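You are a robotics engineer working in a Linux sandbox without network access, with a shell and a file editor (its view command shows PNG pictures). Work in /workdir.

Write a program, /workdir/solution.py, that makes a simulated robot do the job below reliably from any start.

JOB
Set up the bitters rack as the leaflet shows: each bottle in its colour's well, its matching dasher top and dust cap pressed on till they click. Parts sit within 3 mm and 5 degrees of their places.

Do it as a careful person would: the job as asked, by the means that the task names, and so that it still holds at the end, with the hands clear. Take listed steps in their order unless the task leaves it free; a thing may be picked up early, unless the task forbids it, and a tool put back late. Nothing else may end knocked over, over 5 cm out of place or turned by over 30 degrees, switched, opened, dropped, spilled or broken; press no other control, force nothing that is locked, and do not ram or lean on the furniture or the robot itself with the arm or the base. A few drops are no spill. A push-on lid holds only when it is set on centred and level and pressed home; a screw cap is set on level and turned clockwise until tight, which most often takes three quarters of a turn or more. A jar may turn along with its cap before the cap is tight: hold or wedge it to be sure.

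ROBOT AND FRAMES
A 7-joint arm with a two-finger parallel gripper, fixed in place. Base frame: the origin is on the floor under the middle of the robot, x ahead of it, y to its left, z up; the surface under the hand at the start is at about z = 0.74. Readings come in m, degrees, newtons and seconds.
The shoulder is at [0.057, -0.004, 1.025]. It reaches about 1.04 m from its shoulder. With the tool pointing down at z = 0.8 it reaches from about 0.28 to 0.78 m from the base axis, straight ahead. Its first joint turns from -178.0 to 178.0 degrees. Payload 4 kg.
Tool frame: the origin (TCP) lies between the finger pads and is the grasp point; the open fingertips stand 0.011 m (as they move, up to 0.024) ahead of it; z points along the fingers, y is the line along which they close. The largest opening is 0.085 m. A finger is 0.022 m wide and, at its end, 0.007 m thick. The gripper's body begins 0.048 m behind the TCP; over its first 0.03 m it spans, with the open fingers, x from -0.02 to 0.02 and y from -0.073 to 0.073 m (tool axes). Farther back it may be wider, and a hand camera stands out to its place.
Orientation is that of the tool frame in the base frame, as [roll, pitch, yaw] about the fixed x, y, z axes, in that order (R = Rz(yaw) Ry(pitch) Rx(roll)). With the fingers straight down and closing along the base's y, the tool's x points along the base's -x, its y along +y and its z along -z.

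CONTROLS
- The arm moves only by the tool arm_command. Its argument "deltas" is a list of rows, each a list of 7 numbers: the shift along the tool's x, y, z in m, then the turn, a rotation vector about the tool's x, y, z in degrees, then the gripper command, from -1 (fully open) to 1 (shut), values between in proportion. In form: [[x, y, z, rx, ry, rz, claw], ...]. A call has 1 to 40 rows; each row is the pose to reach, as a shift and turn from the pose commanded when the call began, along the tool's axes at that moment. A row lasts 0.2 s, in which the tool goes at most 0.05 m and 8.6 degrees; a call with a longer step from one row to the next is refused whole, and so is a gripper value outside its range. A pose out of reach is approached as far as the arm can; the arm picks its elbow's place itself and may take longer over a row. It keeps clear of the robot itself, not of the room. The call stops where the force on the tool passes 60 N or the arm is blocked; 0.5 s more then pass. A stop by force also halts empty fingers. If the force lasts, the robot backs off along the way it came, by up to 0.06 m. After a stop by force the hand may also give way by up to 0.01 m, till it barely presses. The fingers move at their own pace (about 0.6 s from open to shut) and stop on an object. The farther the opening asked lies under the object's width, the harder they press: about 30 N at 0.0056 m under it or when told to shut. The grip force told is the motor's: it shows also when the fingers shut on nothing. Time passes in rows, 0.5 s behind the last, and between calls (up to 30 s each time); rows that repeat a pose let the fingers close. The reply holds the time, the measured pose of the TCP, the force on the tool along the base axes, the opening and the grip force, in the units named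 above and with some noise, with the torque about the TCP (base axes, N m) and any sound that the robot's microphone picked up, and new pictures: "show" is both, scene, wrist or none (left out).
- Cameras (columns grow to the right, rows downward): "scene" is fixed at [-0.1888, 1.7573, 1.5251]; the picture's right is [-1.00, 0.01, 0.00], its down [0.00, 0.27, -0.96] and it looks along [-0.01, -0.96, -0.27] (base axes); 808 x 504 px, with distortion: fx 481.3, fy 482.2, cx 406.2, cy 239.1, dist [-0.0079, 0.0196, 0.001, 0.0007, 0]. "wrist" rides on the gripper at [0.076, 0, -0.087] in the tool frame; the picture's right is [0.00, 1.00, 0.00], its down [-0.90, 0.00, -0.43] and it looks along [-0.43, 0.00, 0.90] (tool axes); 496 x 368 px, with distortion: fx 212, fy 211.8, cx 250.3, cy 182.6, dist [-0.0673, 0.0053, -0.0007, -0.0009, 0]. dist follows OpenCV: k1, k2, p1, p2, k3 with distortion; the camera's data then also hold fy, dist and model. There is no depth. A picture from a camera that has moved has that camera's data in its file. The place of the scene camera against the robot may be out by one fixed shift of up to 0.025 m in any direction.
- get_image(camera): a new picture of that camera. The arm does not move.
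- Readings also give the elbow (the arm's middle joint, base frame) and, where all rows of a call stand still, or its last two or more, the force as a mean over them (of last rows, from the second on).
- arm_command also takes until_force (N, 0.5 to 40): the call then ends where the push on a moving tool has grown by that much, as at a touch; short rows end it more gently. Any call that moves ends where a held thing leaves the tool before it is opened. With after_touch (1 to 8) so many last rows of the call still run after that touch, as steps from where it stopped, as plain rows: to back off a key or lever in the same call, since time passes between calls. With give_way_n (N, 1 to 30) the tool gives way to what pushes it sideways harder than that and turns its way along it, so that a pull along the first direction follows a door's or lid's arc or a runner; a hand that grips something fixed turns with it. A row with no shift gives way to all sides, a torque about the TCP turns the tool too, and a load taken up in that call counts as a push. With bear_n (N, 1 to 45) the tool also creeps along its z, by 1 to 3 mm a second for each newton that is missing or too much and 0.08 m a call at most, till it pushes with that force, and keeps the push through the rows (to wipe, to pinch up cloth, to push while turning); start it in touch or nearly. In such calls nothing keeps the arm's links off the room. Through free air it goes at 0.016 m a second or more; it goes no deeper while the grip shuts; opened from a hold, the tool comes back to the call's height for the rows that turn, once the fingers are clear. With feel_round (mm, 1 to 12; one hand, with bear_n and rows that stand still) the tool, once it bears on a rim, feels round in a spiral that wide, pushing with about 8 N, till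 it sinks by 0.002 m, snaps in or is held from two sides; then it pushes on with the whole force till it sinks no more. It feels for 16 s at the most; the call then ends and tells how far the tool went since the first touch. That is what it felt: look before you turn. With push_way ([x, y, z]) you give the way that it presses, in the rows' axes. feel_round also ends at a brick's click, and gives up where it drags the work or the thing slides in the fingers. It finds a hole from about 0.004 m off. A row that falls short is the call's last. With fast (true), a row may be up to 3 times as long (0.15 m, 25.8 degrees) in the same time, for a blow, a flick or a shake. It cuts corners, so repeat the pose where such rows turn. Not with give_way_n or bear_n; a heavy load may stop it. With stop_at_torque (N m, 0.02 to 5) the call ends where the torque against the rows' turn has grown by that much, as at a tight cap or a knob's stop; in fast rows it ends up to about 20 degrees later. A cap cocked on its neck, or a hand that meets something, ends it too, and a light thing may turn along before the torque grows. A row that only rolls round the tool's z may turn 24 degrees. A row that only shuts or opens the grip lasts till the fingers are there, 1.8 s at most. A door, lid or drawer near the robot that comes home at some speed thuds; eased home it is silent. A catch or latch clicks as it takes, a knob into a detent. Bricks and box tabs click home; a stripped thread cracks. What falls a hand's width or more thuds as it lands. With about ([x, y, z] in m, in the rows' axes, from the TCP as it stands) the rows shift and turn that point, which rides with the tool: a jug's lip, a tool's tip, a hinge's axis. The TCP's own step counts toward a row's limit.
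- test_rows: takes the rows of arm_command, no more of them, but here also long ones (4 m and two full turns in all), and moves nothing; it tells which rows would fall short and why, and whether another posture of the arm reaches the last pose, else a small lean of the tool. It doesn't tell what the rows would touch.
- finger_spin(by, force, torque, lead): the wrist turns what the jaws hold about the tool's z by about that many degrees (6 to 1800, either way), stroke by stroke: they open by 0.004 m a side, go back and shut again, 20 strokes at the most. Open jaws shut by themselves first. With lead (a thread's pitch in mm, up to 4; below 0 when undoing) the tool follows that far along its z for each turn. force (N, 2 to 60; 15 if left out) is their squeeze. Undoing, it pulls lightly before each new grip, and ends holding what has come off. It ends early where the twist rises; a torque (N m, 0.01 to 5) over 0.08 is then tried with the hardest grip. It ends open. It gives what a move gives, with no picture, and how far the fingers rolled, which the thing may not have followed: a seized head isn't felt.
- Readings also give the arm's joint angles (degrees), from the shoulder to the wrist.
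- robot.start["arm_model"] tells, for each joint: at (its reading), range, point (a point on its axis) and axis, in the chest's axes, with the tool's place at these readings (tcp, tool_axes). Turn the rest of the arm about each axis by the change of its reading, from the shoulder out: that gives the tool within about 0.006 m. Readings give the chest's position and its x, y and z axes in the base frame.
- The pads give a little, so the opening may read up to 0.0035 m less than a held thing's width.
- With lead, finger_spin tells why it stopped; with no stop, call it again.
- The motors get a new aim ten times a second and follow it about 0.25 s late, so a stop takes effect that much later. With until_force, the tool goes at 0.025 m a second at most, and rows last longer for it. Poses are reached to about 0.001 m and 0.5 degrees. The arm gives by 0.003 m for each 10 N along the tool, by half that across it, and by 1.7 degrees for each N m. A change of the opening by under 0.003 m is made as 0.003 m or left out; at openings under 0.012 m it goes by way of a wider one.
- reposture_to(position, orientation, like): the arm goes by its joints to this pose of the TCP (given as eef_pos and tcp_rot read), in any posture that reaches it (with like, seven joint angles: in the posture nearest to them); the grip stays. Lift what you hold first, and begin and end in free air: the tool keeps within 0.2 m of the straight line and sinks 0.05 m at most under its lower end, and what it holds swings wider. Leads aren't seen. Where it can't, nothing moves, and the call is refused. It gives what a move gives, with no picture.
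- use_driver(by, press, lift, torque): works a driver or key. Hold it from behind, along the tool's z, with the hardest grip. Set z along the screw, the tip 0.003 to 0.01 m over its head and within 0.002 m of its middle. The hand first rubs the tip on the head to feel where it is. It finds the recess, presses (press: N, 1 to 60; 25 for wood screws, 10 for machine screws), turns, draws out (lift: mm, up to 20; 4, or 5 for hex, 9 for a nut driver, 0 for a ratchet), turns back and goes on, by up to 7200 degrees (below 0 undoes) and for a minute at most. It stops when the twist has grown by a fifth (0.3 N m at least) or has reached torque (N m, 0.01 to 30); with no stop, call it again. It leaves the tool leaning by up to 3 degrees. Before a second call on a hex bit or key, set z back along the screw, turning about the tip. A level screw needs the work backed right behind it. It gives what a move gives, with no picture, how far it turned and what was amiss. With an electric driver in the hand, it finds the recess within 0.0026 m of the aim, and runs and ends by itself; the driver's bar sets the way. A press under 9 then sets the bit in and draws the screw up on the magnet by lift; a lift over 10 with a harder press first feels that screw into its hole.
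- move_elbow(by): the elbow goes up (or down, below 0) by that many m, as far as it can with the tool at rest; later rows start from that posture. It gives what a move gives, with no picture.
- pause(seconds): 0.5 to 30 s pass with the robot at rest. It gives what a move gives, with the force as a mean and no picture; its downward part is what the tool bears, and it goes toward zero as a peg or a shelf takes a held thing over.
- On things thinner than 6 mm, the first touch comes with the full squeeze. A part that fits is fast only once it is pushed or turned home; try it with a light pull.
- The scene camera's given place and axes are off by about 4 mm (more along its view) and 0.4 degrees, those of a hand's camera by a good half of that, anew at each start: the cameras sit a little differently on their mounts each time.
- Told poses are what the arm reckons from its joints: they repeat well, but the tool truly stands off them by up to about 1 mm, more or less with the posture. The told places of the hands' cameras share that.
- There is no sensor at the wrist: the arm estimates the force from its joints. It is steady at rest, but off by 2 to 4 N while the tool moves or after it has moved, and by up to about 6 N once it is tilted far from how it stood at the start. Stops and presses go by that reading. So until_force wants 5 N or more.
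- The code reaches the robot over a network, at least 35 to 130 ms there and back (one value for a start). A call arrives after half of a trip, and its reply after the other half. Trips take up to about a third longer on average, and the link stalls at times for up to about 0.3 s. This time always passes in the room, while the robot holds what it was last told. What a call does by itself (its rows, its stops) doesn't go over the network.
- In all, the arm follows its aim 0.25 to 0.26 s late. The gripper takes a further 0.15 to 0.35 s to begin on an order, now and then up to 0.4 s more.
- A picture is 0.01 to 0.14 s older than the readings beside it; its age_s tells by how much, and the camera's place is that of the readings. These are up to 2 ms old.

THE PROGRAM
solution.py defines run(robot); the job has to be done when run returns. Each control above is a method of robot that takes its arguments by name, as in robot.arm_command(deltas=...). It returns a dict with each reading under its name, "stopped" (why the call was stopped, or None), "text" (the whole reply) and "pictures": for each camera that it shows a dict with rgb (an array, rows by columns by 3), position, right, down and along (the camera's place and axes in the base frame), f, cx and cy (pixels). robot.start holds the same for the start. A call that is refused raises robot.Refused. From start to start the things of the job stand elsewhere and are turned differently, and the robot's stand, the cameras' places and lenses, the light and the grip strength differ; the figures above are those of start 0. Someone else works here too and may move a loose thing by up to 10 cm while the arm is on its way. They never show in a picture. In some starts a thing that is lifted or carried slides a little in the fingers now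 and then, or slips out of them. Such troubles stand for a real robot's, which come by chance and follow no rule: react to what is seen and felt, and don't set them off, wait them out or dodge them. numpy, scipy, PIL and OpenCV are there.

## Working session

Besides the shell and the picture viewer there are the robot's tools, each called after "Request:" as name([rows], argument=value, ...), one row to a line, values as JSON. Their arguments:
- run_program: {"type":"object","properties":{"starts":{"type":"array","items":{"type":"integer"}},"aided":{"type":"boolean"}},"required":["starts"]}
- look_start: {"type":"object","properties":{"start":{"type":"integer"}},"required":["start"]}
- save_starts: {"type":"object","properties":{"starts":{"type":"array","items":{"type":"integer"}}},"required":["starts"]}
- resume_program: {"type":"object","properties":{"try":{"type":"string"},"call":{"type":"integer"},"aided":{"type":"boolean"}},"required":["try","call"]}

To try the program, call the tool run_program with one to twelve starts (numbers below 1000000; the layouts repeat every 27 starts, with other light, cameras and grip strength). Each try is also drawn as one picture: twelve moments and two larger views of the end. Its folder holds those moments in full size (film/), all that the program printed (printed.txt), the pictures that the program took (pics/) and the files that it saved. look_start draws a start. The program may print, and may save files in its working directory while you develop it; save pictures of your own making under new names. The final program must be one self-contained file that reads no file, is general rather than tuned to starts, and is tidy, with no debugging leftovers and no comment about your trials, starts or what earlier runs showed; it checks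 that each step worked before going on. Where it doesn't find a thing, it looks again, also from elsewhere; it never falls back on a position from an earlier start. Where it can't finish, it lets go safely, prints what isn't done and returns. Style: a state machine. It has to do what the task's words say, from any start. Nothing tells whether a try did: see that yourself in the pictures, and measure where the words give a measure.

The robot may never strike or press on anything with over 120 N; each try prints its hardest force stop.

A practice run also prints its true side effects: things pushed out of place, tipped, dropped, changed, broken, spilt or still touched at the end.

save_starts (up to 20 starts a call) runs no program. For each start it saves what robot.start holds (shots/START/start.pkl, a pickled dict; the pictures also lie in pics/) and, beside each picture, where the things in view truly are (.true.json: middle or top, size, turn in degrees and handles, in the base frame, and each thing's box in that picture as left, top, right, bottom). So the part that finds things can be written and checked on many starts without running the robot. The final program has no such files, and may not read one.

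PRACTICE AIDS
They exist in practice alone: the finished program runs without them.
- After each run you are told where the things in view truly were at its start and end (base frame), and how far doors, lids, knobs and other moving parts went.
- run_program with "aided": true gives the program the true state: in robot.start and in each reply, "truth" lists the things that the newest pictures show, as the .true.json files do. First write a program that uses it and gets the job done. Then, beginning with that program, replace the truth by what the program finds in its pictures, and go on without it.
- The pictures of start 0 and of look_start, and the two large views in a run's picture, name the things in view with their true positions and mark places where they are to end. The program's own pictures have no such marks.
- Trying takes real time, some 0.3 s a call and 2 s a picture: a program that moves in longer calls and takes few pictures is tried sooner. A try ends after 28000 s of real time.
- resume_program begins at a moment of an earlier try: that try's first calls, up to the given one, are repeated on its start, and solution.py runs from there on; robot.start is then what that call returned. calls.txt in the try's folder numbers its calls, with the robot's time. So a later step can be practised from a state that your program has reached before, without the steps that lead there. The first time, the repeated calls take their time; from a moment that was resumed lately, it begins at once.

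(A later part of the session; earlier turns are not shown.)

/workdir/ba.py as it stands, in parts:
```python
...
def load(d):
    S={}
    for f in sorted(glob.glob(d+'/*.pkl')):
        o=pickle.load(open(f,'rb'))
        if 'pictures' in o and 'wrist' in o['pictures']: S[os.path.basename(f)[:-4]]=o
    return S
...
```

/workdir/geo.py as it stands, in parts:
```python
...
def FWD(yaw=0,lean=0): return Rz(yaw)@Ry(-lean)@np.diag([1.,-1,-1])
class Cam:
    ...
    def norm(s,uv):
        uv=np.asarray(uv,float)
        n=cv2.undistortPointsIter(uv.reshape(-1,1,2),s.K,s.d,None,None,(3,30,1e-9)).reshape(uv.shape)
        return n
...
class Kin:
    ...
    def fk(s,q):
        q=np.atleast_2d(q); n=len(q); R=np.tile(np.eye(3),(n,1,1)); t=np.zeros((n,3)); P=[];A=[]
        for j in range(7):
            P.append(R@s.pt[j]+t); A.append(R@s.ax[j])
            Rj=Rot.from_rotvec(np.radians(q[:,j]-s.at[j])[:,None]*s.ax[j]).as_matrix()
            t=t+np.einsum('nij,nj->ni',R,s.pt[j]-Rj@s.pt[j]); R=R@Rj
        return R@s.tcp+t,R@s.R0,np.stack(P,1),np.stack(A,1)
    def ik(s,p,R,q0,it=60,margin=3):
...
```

```bash
cd /workdir; for s in 0 2 3 4 5 6 7 9 10 15; do echo $s $(stat -c %y runs/009_start$s/solution.py | cut -c12-19) $(stat -c %y runs/009_start$s/printed.txt | cut -c12-19); done; python3 - <<'E'
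from geo import *
np.set_printoptions(precision=3,suppress=True)
for s,q1 in [(0,[-69,-13,1,128,0,40,0]),(1,[-69,-13,1,128,0,40,0]),(8,[-69,-13,1,128,0,40,0]),(15,[-69,-13,1,128,0,40,0]),(4,[49,-13,-1,128,0,40,1]),(6,[51,-13,1,129,0,39,0]),(2,[48,-13,-1,128,0,40,1])]:
    d=pickle.load(open(f'shots/{s}/start.pkl','rb')); k=Kin(d); q0=np.array(d['joint angles']); t=np.linspace(0,1,21)[:,None]
    p=k.fk(q0+t*(q1-q0))[0]; print(s,np.linalg.norm(p-(p[0]+t*(p[-1]-p[0])),axis=1).max(),p[:,2].min()-min(p[0,2],p[-1,2]),np.abs(q1-q0).max())
for s in (0,1,8):
    d=pickle.load(open(f'shots/{s}/start.pkl','rb')); k=Kin(d)
    az=-70;r=.38;p=np.array([0.06+(r-0.06)*np.cos(np.radians(az)),(r-0.06)*np.sin(np.radians(az)),1.02])
    seeds=[[az,40,0,90,0,b,c] for b in(-60,50) for c in(-120,0,120)]
    q,e=k.ik(p,FWD(az,25),seeds); print(q[np.argmin(e*1e5+np.abs(q[:,2])+0.3*np.abs(q[:,4]))])
E
python3 -c "
import cv2,numpy as np
ims=[]
for s,f in((7,'runs/009_start7/film'),(15,'runs/009_start15/film')):
    import glob
    g=sorted(glob.glob(f+'/*.png'))
    for k in (2,6,11):
        i=cv2.imread(g[k]); h,w=i.shape[:2]; ims.append(cv2.resize(i,(808,504))[30:400,100:600])
cv2.imwrite('tmp/a.png',(np.vstack([np.hstack(ims[:3]),np.hstack(ims[3:])])/255.)**.7*255)" 2>/dev/null
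```

```text
0 08:56:30 08:56:33
2 08:56:55 08:57:33
3 08:55:58 08:56:40
4 08:56:27 08:57:05
5 08:56:27 08:57:04
6 08:56:00 08:56:42
7 08:55:57 08:56:39
9 08:56:52 08:57:26
10 08:56:27 08:57:05
15 08:56:50 08:57:23
0 0.014815912638444466 0.0 134.6
1 0.04087956513616867 0.0 135.3
8 0.025969870524889853 0.0 137.2
15 0.01189562631122359 0.0 103.0
4 0.06356541703881476 0.0 150.8
6 0.09371479372212006 0.0 138.2
2 0.02203185239632187 0.0 140.9
[-69.508 -13.086   0.732 128.337   0.077  39.755   0.219]
[-69.441 -13.085   0.708 128.324   0.137  39.755   0.085]
[-69.457 -13.067   0.737 128.337   0.115  39.733   0.153]
```

View /workdir/tmp/a.png

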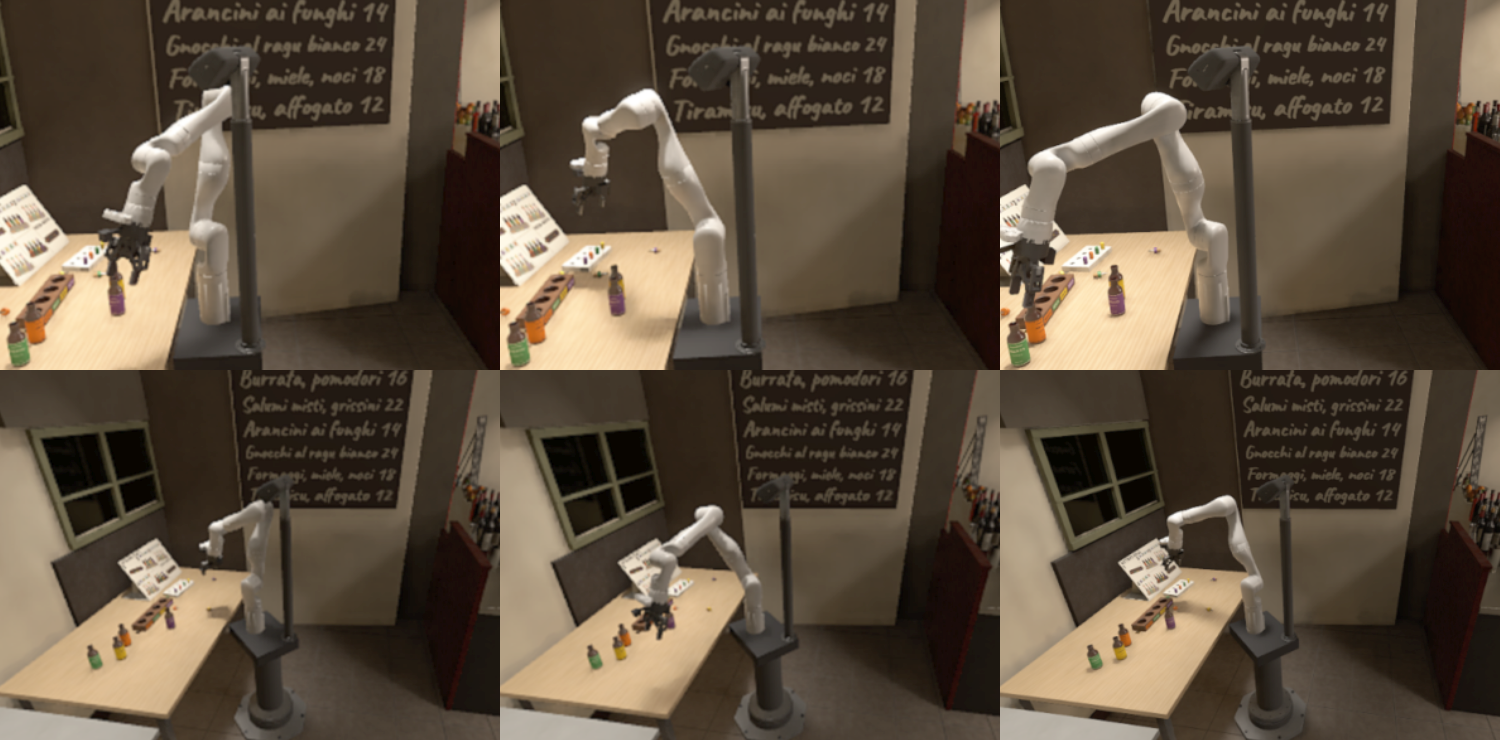

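```bash
cd /workdir && ls && cat geo.py explib.py e6.py && cat showp.py && ls runs
```

```text
ba.py
ba2.py
e1.py
e2.py
e3.py
e4.py
e5.py
e6.py
explib.py
fit0.py
geo.py
lay.py
pics
runs
shots
show.py
showp.py
solution.py
start0
tmp
import numpy as np, cv2, pickle
from scipy.spatial.transform import Rotation as Rot
def rpy(a): return Rot.from_euler('xyz',a,degrees=True).as_matrix()
def Rz(a): return Rot.from_euler('z',a,degrees=True).as_matrix()
def Ry(a): return Rot.from_euler('y',a,degrees=True).as_matrix()
def Rx(a): return Rot.from_euler('x',a,degrees=True).as_matrix()
DOWN=np.diag([-1.,1,-1])
def FWD(yaw=0,lean=0): return Rz(yaw)@Ry(-lean)@np.diag([1.,-1,-1])
class Cam:
    def __init__(s,pic):
        s.rgb=pic.get('rgb'); s.p=np.array(pic['position'],float)
        M=np.array([pic['right'],pic['down'],pic['along']],float).T
        u,_,vt=np.linalg.svd(M); s.R=u@vt
        s.K=np.array([[pic['f'],0,pic['cx']],[0,pic['fy'],pic['cy']],[0,0,1.]]); s.d=np.array(pic['dist'],float)
    def project(s,P):
        q=(np.asarray(P,float)-s.p)@s.R; x=q[...,0]/q[...,2]; y=q[...,1]/q[...,2]
        k1,k2,p1,p2,k3=s.d; r2=x*x+y*y; f=1+r2*(k1+r2*(k2+r2*k3))
        return np.stack([s.K[0,0]*(x*f+2*p1*x*y+p2*(r2+2*x*x))+s.K[0,2],s.K[1,1]*(y*f+p1*(r2+2*y*y)+2*p2*x*y)+s.K[1,2]],-1)
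    def norm(s,uv):
        uv=np.asarray(uv,float)
        n=cv2.undistortPointsIter(uv.reshape(-1,1,2),s.K,s.d,None,None,(3,30,1e-9)).reshape(uv.shape)
        return n
    def rays(s,uv):
        n=s.norm(uv)
        d=np.concatenate([n,np.ones(n.shape[:-1]+(1,))],-1)@s.R.T
        return d/np.linalg.norm(d,axis=-1,keepdims=True)
    def onz(s,uv,z):
        d=s.rays(uv); return s.p+d*((z-s.p[2])/d[...,2:3])
    def ortho(s,z,x0,x1,y0,y1,res=0.001):
        X,Y=np.meshgrid(np.arange(x1,x0,-res),np.arange(y1,y0,-res),indexing='ij')
        uv=s.project(np.stack([X,Y,X*0+z],-1)).astype(np.float32)
        return cv2.remap(s.rgb,uv[...,0],uv[...,1],cv2.INTER_CUBIC)
class Kin:
    def __init__(s,start):
        m=start['arm_model']; C=np.array(start['chest axes']).T; c=np.array(start['chest position'])
        s.at=np.array(m['at']); s.lim=np.array(m['range']); s.pt=np.array(m['point'])@C.T+c; s.ax=np.array(m['axis'])@C.T
        s.ax/=np.linalg.norm(s.ax,axis=1,keepdims=True)
        s.tcp=C@np.array(m['tcp'])+c; s.R0=C@np.array(m['tool_axes']).T
    def fk(s,q):
        q=np.atleast_2d(q); n=len(q); R=np.tile(np.eye(3),(n,1,1)); t=np.zeros((n,3)); P=[];A=[]
        for j in range(7):
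            P.append(R@s.pt[j]+t); A.append(R@s.ax[j])
            Rj=Rot.from_rotvec(np.radians(q[:,j]-s.at[j])[:,None]*s.ax[j]).as_matrix()
            t=t+np.einsum('nij,nj->ni',R,s.pt[j]-Rj@s.pt[j]); R=R@Rj
        return R@s.tcp+t,R@s.R0,np.stack(P,1),np.stack(A,1)
    def ik(s,p,R,q0,it=60,margin=3):
        q=np.array(np.atleast_2d(q0),float)
        for _ in range(it):
            pp,RR,P,A=s.fk(q)
            e=np.concatenate([p-pp,0.3*Rot.from_matrix(R@RR.transpose(0,2,1)).as_rotvec()],1)
            J=np.concatenate([np.cross(A,pp[:,None]-P),0.3*A],2).transpose(0,2,1)
            dq=(J.transpose(0,2,1)@np.linalg.solve(J@J.transpose(0,2,1)+2e-4*np.eye(6),e[...,None]))[...,0]
            dq*=np.minimum(1,0.4/(np.abs(dq).max(1,keepdims=True)+1e-9))
            q=np.clip(q+np.degrees(dq),s.lim[:,0]+margin,s.lim[:,1]-margin)
        return q,np.linalg.norm(e,axis=1)
MOUNT_P=np.array([0.0758,0,-0.0867]); _a=np.arcsin(0.4297)
MOUNT_R=np.array([[0,1,0],[-np.cos(_a),0,-np.sin(_a)],[-np.sin(_a),0,np.cos(_a)]]).T
def toolcam(o,x=np.zeros(6)):
    c=Cam(o['pictures']['wrist']); R=rpy(o['tcp_rot']); c.tR=R; c.tp=np.array(o['eef_pos'])
    c.p=c.tp+R@(MOUNT_P+MOUNT_R@x[:3]); c.R=R@MOUNT_R@Rot.from_rotvec(x[3:6]).as_matrix(); return c
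def crop(c,P,up,half,n=480,gamma=0.6):
    P=np.array(P,float); v=P-c.p; v/=np.linalg.norm(v); up=np.array(up,float); up=up-v*(up@v); up/=np.linalg.norm(up); r=np.cross(v,up)
    g=np.linspace(-half,half,n); Q=P+g[None,:,None]*r-g[:,None,None]*up
    uv=c.project(Q).astype(np.float32); im=cv2.remap(c.rgb,uv[...,0],uv[...,1],cv2.INTER_CUBIC)
    im=((im/255.)**gamma*255).astype(np.uint8)[...,::-1].copy()
    def pr(X):
        d=np.asarray(X)-c.p; Y=c.p+d*((P-c.p)@v/(d@v))[...,None]-P
        return np.stack([(Y@r/half+1)*(n-1)/2,(1-Y@up/half)*(n-1)/2],-1)
    return im,pr
class Arm:
    def __init__(s,robot):
        s.r=robot; s.claw=-1; s.take(robot.start); s.n=0; s.k=Kin(robot.start) if "arm_model" in robot.start else None; s.shots={}
    def take(s,o):
        s.o=o; s.p=np.array(o['eef_pos'],float); s.R=rpy(o['tcp_rot']); s.q=np.array(o['joint angles'])
        return o
    def log(s,tag):
        o=s.o; print(tag,o['eef_pos'],o['tcp_rot'],'F',o['wrist_force'],'T',o['wrist_torque'],'w',o['width'],o['finger_force'],o['stopped'],np.round(s.q).astype(int).tolist(),'t',o['time_s'],{k:v for k,v in o.items() if k not in("joints allow a turn about the tool's z of",'eef_pos','tcp_rot','wrist_force','wrist_torque','width','finger_force','stopped','joint angles','time_s','text','pictures','truth','elbow','chest position','chest axes')} or '')
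    def rows(s,p,R,v=0.045,w=8,claw=None):
        d=s.R.T@(np.array(p)-s.p); rv=Rot.from_matrix(s.R.T@R).as_rotvec(degrees=True)
        n=int(max(1,np.ceil(np.linalg.norm(d)/v),np.ceil(np.linalg.norm(rv)/w)))
        if claw is not None: s.claw=claw
        return [[*map(float,d*k/n),*map(float,rv*k/n),s.claw] for k in range(1,n+1)]
    def go(s,p,R=None,v=0.045,w=8,claw=None,hold=2,**k):
        if R is None: R=s.R
        while True:
            rows=s.rows(p,R,v,w,claw)
            if len(rows)+hold<=40: break
            s.take(s.r.arm_command(deltas=rows[:30]))
        o=s.take(s.r.arm_command(deltas=rows+[rows[-1]]*hold,**k))
        s.log(f'go {np.round(p,4).tolist()}'); return o
    def jump(s,p,R,like=None):
        if like is None:
            az=np.degrees(np.arctan2(p[1],p[0]-0.06))
            seeds=[[az,40,0,90,0,b,c] for b in(-60,50) for c in(-120,0,120)]
            q,e=s.k.ik(np.array(p),R,seeds)
            like=q[np.argmin(e*1e5+np.abs(q[:,2])+0.3*np.abs(q[:,4]))]
        o=s.take(s.r.reposture_to(position=[float(x) for x in p],orientation=Rot.from_matrix(R).as_euler('xyz',degrees=True).tolist(),like=[float(x) for x in like]))
        s.log(f'jump {np.round(p,4).tolist()} {np.round(like).tolist()}'); return o
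    def grip(s,width,n=4):
        s.claw=float(np.clip(1-2*width/0.085,-1,1))
        o=s.take(s.r.arm_command(deltas=[[0,0,0,0,0,0,s.claw]]*n))
        s.log(f'grip {width}'); return o
    def snap(s,name,cam='wrist'):
        o=s.take(s.r.arm_command(deltas=[[0,0,0,0,0,0,s.claw]]*2,show=cam))
        s.shots[name]=o
        pickle.dump(o,open(f'{name}.pkl','wb'))
        return o
    def look(s,target,dist,R,name):
        cam=np.array([0.076,0,-0.087]); al=np.array([-0.43,0,0.9028])
        p=np.array(target)-R@(cam+al*dist)
        s.go(p,R); return s.snap(name)
def run(robot):
    a=Arm(robot)
    views=[(az,0.38,1.02,25) for az in(50,20,-10,-40,-70)]+[(az,0.60,1.03,20) for az in(-60,-35,-10,15,40)]
    if robot.start['eef_pos'][1]<-0.1: views=views[4::-1]+views[:4:-1]
    for i,(az,r,z,lean) in enumerate(views):
        p=np.array([0.06+(r-0.06)*np.cos(np.radians(az)),(r-0.06)*np.sin(np.radians(az)),z]); R=FWD(az,lean)
        if i==0: a.jump(p,R); o=a.snap('s0')
        else:
            o=a.go(p,R,hold=3,show='wrist'); pickle.dump(o,open(f's{i}.pkl','wb'))
import sys,cv2,numpy as np,pickle
out,sc,cols,d=sys.argv[1],float(sys.argv[2]),int(sys.argv[3]),sys.argv[4]
ims=[]
for f in sys.argv[5:]:
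    o=pickle.load(open(f'{d}/{f}.pkl','rb')); o=o.get('o',o)
    i=list(o['pictures'].values())[0]['rgb'][...,::-1]
    i=cv2.resize(i,None,fx=sc,fy=sc,interpolation=cv2.INTER_CUBIC); cv2.putText(i,f,(5,15),0,.5,(255,255,255)); ims.append(i)
while len(ims)%cols: ims.append(ims[0]*0)
cv2.imwrite(out,np.vstack([np.hstack(ims[i:i+cols]) for i in range(0,len(ims),cols)]))
002_start1
004_start4
005_start7
006_start7
007_start7
008_start7
009_start0
009_start1
009_start10
009_start15
009_start2
009_start3
009_start4
009_start5
009_start6
009_start7
009_start8
009_start9
```

```bash
cd /workdir && cat fit0.py ba.py lay.py
```

```text
from ba import *
from scipy.optimize import minimize
from scipy.ndimage import map_coordinates,gaussian_filter
def prep(c,s=0.8):
    L=np.log(c.rgb.astype(float)+12)
    c.gx=gaussian_filter(L,(s,s,0),order=(0,1,0)); c.gy=gaussian_filter(L,(s,s,0),order=(1,0,0))
def fingermask(C):
    g=np.array([c.rgb.mean(2) for c in C]); m=(np.percentile(g,85,axis=0)>75).astype(np.uint8); m[:200]=1; return cv2.erode(m,np.ones((7,7)))
def score(c,P,T,mask):
    u=c.project(P); t=c.project(P+T*1e-4)-u; t/=np.linalg.norm(t,axis=-1,keepdims=True)+1e-12
    co=[u[:,1],u[:,0]]
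    g=np.array([map_coordinates(c.gx[...,k],co,order=1)*t[:,1]-map_coordinates(c.gy[...,k],co,order=1)*t[:,0] for k in range(3)])
    q=(P-c.p)@c.R
    return np.tanh(np.linalg.norm(g,axis=0)/0.4)*map_coordinates(mask,co,order=0)*(np.hypot(q[:,0],q[:,1])<1.7*q[:,2])
def seg(a,b,n):
    a,b=np.array(a,float),np.array(b,float); return a+np.linspace(.03,.97,n)[:,None]*(b-a),np.tile(b-a,(n,1))/np.linalg.norm(b-a)
def circ(c,r,n=40):
    t=np.linspace(0,2*np.pi,n,endpoint=False); return np.array(c)+r*np.c_[np.cos(t),np.sin(t),0*t],np.c_[-np.sin(t),np.cos(t),0*t]
def cem(f,x,sd,it=30,n=60):
    x=np.array(x,float); cov=np.diag(np.array(sd,float)**2); rng=np.random.default_rng(0)
    for _ in range(it):
        X=rng.multivariate_normal(x,cov,n); s=np.array([f(v) for v in X]); E=X[np.argsort(-s)[:n//5]]
        cov=0.6*cov+0.4*((E-x).T@(E-x))/len(E); x=E.mean(0)
    return x,f(x)
if __name__=='__main__':
    S=load('runs/005_start7'); x=np.load('runs/005_start7/cal.npy'); C={n:toolcam(o,x) for n,o in S.items()}
    mask=fingermask(C.values())
    for c in C.values(): prep(c)
    def rack(v):
        x,y,yaw,z,L,W,pitch,r=v; R=Rz(yaw); E=[seg([-W/2,-L/2,0],[-W/2,L/2,0],40),seg([W/2,-L/2,0],[W/2,L/2,0],40),seg([-W/2,-L/2,0],[W/2,-L/2,0],15),seg([-W/2,L/2,0],[W/2,L/2,0],15)]+[circ([0,k*pitch,0],r) for k in(-1.5,-.5,.5,1.5)]
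        return np.vstack([e[0] for e in E])@R.T+[x,y,z],np.vstack([e[1] for e in E])@R.T
    V=[C[n] for n in('r0','r1','r2','c0','c2','b0','b2')]
    c=C['r0']; 
    for z in (0.78,0.785,0.79): print(c.onz([[122,177],[373,176],[374,240],[123,242],[155,208],[340,208]],z)[:,:2].round(4).tolist(),C['c2'].onz([[212,227],[277,307]],z)[:,:2].round(4).tolist())
    v,s=cem(lambda v:sum(score(c,*rack(v),mask).sum() for c in V),[0.643,-0.139,0,0.785,0.30,0.08,0.074,0.025],[.003,.003,.5,.002,.004,.003,.001,.001],50); print(v,s)
    def block(v):
        x,y,yaw,z,L,W,pitch,r,o=v; R=Rz(yaw); E=[seg([-W/2,-L/2,0],[-W/2,L/2,0],40),seg([W/2,-L/2,0],[W/2,L/2,0],40),seg([-W/2,-L/2,0],[W/2,-L/2,0],15),seg([-W/2,L/2,0],[W/2,L/2,0],15)]+[circ([o,k*pitch,0],r,20) for k in(-1.5,-.5,.5,1.5)]
        return np.vstack([e[0] for e in E])@R.T+[x,y,z],np.vstack([e[1] for e in E])@R.T
    V2=[C[n] for n in('k0','k1','c0','c2','t3','t4')]
    w,s=cem(lambda v:sum(score(c,*block(v),mask).sum() for c in V2),[0.599,-0.492,-11,0.762,0.2,0.11,0.048,0.008,0.025],[.002,.002,.5,.001,.001,.001,.001,.001,.002],50); print(w,s)
    ims=[]
    for n in('r1','r2','k1','c2'):
        c=C[n]; im=cv2.resize(c.rgb[...,::-1],None,fx=1.5,fy=1.5,interpolation=cv2.INTER_CUBIC)
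        for u in c.project(np.vstack([rack(v)[0],block(w)[0]])):
            if abs(u).max()<1000: cv2.circle(im,tuple(np.int32((u+.5)*1.5*16-8)),12,(0,255,0),-1,shift=4)
        ims.append(im)
    cv2.imwrite('tmp/a.png',np.vstack([np.hstack(ims[:2]),np.hstack(ims[2:])]))
from geo import *
import glob,sys,os
from scipy.optimize import least_squares
np.set_printoptions(precision=4,suppress=True,linewidth=150)
def load(d):
    S={}
    for f in sorted(glob.glob(d+'/*.pkl')):
        o=pickle.load(open(f,'rb'))
        if 'pictures' in o and 'wrist' in o['pictures']: S[os.path.basename(f)[:-4]]=o
    return S
def corrected(pic,x):
    c=Cam(pic); c.p=c.p+c.R@x[:3]; c.R=c.R@Rot.from_rotvec(x[3:6]).as_matrix(); return c
if __name__=='__main__':
    S=load(sys.argv[1]); names=list(S); C=[toolcam(S[n]) for n in names]
    for n,c in zip(names,C):
        R=rpy(S[n]['tcp_rot']); print(n,R.T@(c.p-S[n]['eef_pos']),R.T@c.R[:,2]) if n in names[:6] else 0
    g=np.array([c.rgb.mean(2) for c in C]); mask=(np.percentile(g,85,axis=0)>60).astype(np.uint8); mask=cv2.erode(mask,np.ones((9,9)))
    sift=cv2.SIFT_create(contrastThreshold=0.02); F=[]
    for c in C:
        im=cv2.resize(cv2.cvtColor(c.rgb,cv2.COLOR_RGB2GRAY),None,fx=2,fy=2,interpolation=cv2.INTER_CUBIC)
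        k,d=sift.detectAndCompute(im,cv2.resize(mask,None,fx=2,fy=2,interpolation=0)); F.append((np.array([p.pt for p in k])/2-0.25-0.125,d))
    M=[]
    for i in range(len(C)):
        for j in range(i):
            if np.linalg.norm(C[i].p-C[j].p)<0.03: continue
            m=cv2.BFMatcher().knnMatch(F[i][1],F[j][1],k=2); m=[a for a,b in m if a.distance<0.75*b.distance]
            for a in m:
                u,v=F[i][0][a.queryIdx],F[j][0][a.trainIdx]; d1,d2=C[i].rays(u),C[j].rays(v)
                t=np.linalg.lstsq(np.c_[d1,-d2],C[j].p-C[i].p,rcond=None)[0]; P1,P2=C[i].p+t[0]*d1,C[j].p+t[1]*d2
                if t.min()>0.05 and t.max()<0.7 and np.linalg.norm(P1-P2)<0.006 and P1[2]>0.73: M.append((i,j,*C[i].norm(u),*C[j].norm(v)))
    M=np.array(M); print(len(M)); I,J=M[:,0].astype(int),M[:,1].astype(int)
    Rs=np.array([c.R for c in C]); ps=np.array([c.p for c in C])
    def res(x,ret=False):
        R=Rs@Rot.from_rotvec(x[3:6]).as_matrix(); p=ps+Rs@x[:3]+x[6:].reshape(-1,3)
        d1=np.einsum('nij,nj->ni',R[I],np.c_[M[:,2:4],np.ones(len(M))]); d2=np.einsum('nij,nj->ni',R[J],np.c_[M[:,4:6],np.ones(len(M))])
        n=np.cross(d1,d2); b=p[J]-p[I]; nn=(n*n).sum(1)
        t1=(np.cross(b,d2)*n).sum(1)/nn; t2=(np.cross(b,d1)*n).sum(1)/nn
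        e=(b*n).sum(1)/np.sqrt(nn)/np.hypot(t1,t2)*212
        if ret: return e,p[I]+t1[:,None]*d1
        return np.r_[e/0.4,x[6:]/0.0003]
    r=least_squares(res,np.zeros(6+3*len(C)),loss='cauchy',x_scale=1e-3)
    e,P=res(r.x,True); print('t mm',r.x[:3]*1e3,'rot deg',np.degrees(r.x[3:6]),'med',np.median(abs(e)),np.median(abs(res(r.x*0,True)[0])))
    cov=np.linalg.inv(r.jac.T@r.jac); print('sd',np.sqrt(np.diag(cov))[:6]*[1e3,1e3,1e3,57,57,57]); print(np.abs(r.x[6:]).max())
    print(np.histogram(P[abs(e)<.5,2],np.arange(0.734,0.80,0.002)))
    print(r.cost,r.x[6:].std()); np.save(sys.argv[1]+'/cal.npy',r.x[:6])
    cv2.imwrite('tmp/a.png',cv2.resize((np.median([c.rgb for c in C],0)[190:,:,::-1]/255)**0.6*255,None,fx=3,fy=3,interpolation=cv2.INTER_CUBIC))
import json,pickle,sys
for s in range(int(sys.argv[1]),int(sys.argv[2])):
    th={}
    for c in('scene','wrist'):
        for t in json.load(open(f'shots/{s}/pics/000_{c}.true.json'))['things']:
            th[(t['name'],tuple(t['centre']))]=t
    d=pickle.load(open(f'shots/{s}/start.pkl','rb'))
    w=d['pictures']['wrist'];sc=d['pictures']['scene']
    print('==',s,d['eef_pos'],d['tcp_rot'],d['chest position'],'wf',w['f'],w['rgb'].shape,'sf',sc['f'],sc['position'],d['joint angles'])
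    for k in sorted(th):
        t=th[k]
        if t['name']=='dust cap' and t['tilt']==0: continue
        print('   ',t['name'],t['centre'],t['size'],t['yaw'],t['tilt'],{a:b for a,b in t.items() if a not in('name','centre','size','yaw','tilt','box','foot_top_z')} or '')
```

```bash
cd /workdir && python showp.py tmp/a.png 1 4 runs/009_start2 s0 s1 s2 s3 s4 s5 s6 s7 s8 s9 && python showp.py tmp/b.png 1 4 runs/009_start15 s0 s1 s2 s3 s4 s5 s6 s7 s8 s9; python -c "
import pickle
o=pickle.load(open('runs/009_start2/s3.pkl','rb'))
print({k:v for k,v in o.items() if k not in('pictures','truth')})
print(o['truth'])
print({k:v for k,v in o['pictures']['wrist'].items() if k!='rgb'})
"
```

```text
{'stopped': None, 'text': "time_s: 14.9\neef_pos: [0.3057, -0.2053, 1.0201]\ntcp_rot: [179.9, -25.0, -39.9]\nwrist_force: [-1.3, -2.5, -0.9]\nmean force: [-1.68, -2.66, -0.76]\nwrist_torque: [0.36, -0.1, 0.14]\nwidth: 0.0853\nfinger_force: 0.0\njoint angles: [2.4, -17.1, 31.2, 129.1, 19.8, 42.3, -22.3]\nelbow: [-0.06, -0.0112, 1.428]\njoints allow a turn about the tool's z of: [60.0, -270.0]\nchest position: [-0.0001, 0.0, 1.0248]\nchest axes: [[1.0, 0.0, 0.0], [0.0, 1.0, 0.0], [0.0, 0.0, 1.0]]", 'time_s': 14.9, 'eef_pos': [0.3057, -0.2053, 1.0201], 'tcp_rot': [179.9, -25.0, -39.9], 'wrist_force': [-1.3, -2.5, -0.9], 'mean force': [-1.68, -2.66, -0.76], 'wrist_torque': [0.36, -0.1, 0.14], 'width': 0.0853, 'finger_force': 0.0, 'joint angles': [2.4, -17.1, 31.2, 129.1, 19.8, 42.3, -22.3], 'elbow': [-0.06, -0.0112, 1.428], "joints allow a turn about the tool's z of": [60.0, -270.0], 'chest position': [-0.0001, 0.0, 1.0248], 'chest axes': [[1.0, 0.0, 0.0], [0.0, 1.0, 0.0], [0.0, 0.0, 1.0]]}
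[{'name': 'bitters bottle', 'centre': [0.863, 0.284, 0.804], 'size': [0.047, 0.047, 0.128], 'yaw': -61.0, 'tilt': 0, 'foot_top_z': [0.74, 0.868]}, {'name': 'bitters bottle', 'centre': [0.639, 0.211, 0.804], 'size': [0.047, 0.047, 0.128], 'yaw': 105.0, 'tilt': 0, 'foot_top_z': [0.74, 0.868]}, {'name': 'bitters bottle', 'centre': [0.763, 0.066, 0.804], 'size': [0.047, 0.047, 0.128], 'yaw': -117.0, 'tilt': 0, 'foot_top_z': [0.74, 0.868]}, {'name': 'bitters bottle', 'centre': [0.632, 0.143, 0.804], 'size': [0.047, 0.047, 0.128], 'yaw': -177.0, 'tilt': 0, 'foot_top_z': [0.74, 0.868]}, {'name': 'dasher top', 'centre': [0.532, -0.475, 0.755], 'size': [0.026, 0.026, 0.052], 'yaw': -155.0, 'tilt': 67, 'foot_top_z': [0.731, 0.78]}, {'name': 'dust cap', 'centre': [0.467, -0.296, 0.777], 'size': [0.016, 0.016, 0.03], 'yaw': -89.0, 'tilt': 0, 'foot_top_z': [0.762, 0.792]}, {'name': 'dasher top', 'centre': [0.612, -0.191, 0.753], 'size': [0.026, 0.026, 0.052], 'yaw': -82.0, 'tilt': 90, 'foot_top_z': [0.74, 0.766]}, {'name': 'dust cap', 'centre': [0.468, -0.344, 0.777], 'size': [0.016, 0.016, 0.03], 'yaw': -89.0, 'tilt': 0, 'foot_top_z': [0.762, 0.792]}, {'name': 'dasher top', 'centre': [0.541, -0.57, 0.753], 'size': [0.026, 0.026, 0.052], 'yaw': 178.0, 'tilt': 90, 'foot_top_z': [0.74, 0.766]}, {'name': 'dust cap', 'centre': [0.469, -0.392, 0.777], 'size': [0.016, 0.016, 0.03], 'yaw': -89.0, 'tilt': 0, 'foot_top_z': [0.762, 0.792]}, {'name': 'dasher top', 'centre': [0.62, -0.44, 0.753], 'size': [0.026, 0.026, 0.052], 'yaw': -145.0, 'tilt': 90, 'foot_top_z': [0.74, 0.766]}, {'name': 'dust cap', 'centre': [0.467, -0.248, 0.777], 'size': [0.016, 0.016, 0.03], 'yaw': -89.0, 'tilt': 0, 'foot_top_z': [0.762, 0.792]}, {'name': 'drying block', 'centre': [0.498, -0.32, 0.756], 'size': [0.2, 0.11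, 0.032], 'yaw': -89.0, 'tilt': 0, 'foot_top_z': [0.74, 0.772]}]
{'position': array([ 0.3306, -0.2258,  1.1305]), 'right': array([-0.6429, -0.7659,  0.0033]), 'down': array([-0.7659,  0.6429,  0.0076]), 'along': array([-0.0079,  0.0023, -1.    ]), 'f': 212.0, 'cx': 250.3, 'cy': 182.6, 'fy': 211.8, 'dist': array([-0.0673,  0.0053, -0.0007, -0.0009,  0.    ]), 'model': 'radial', 'age_s': 0.041}
```

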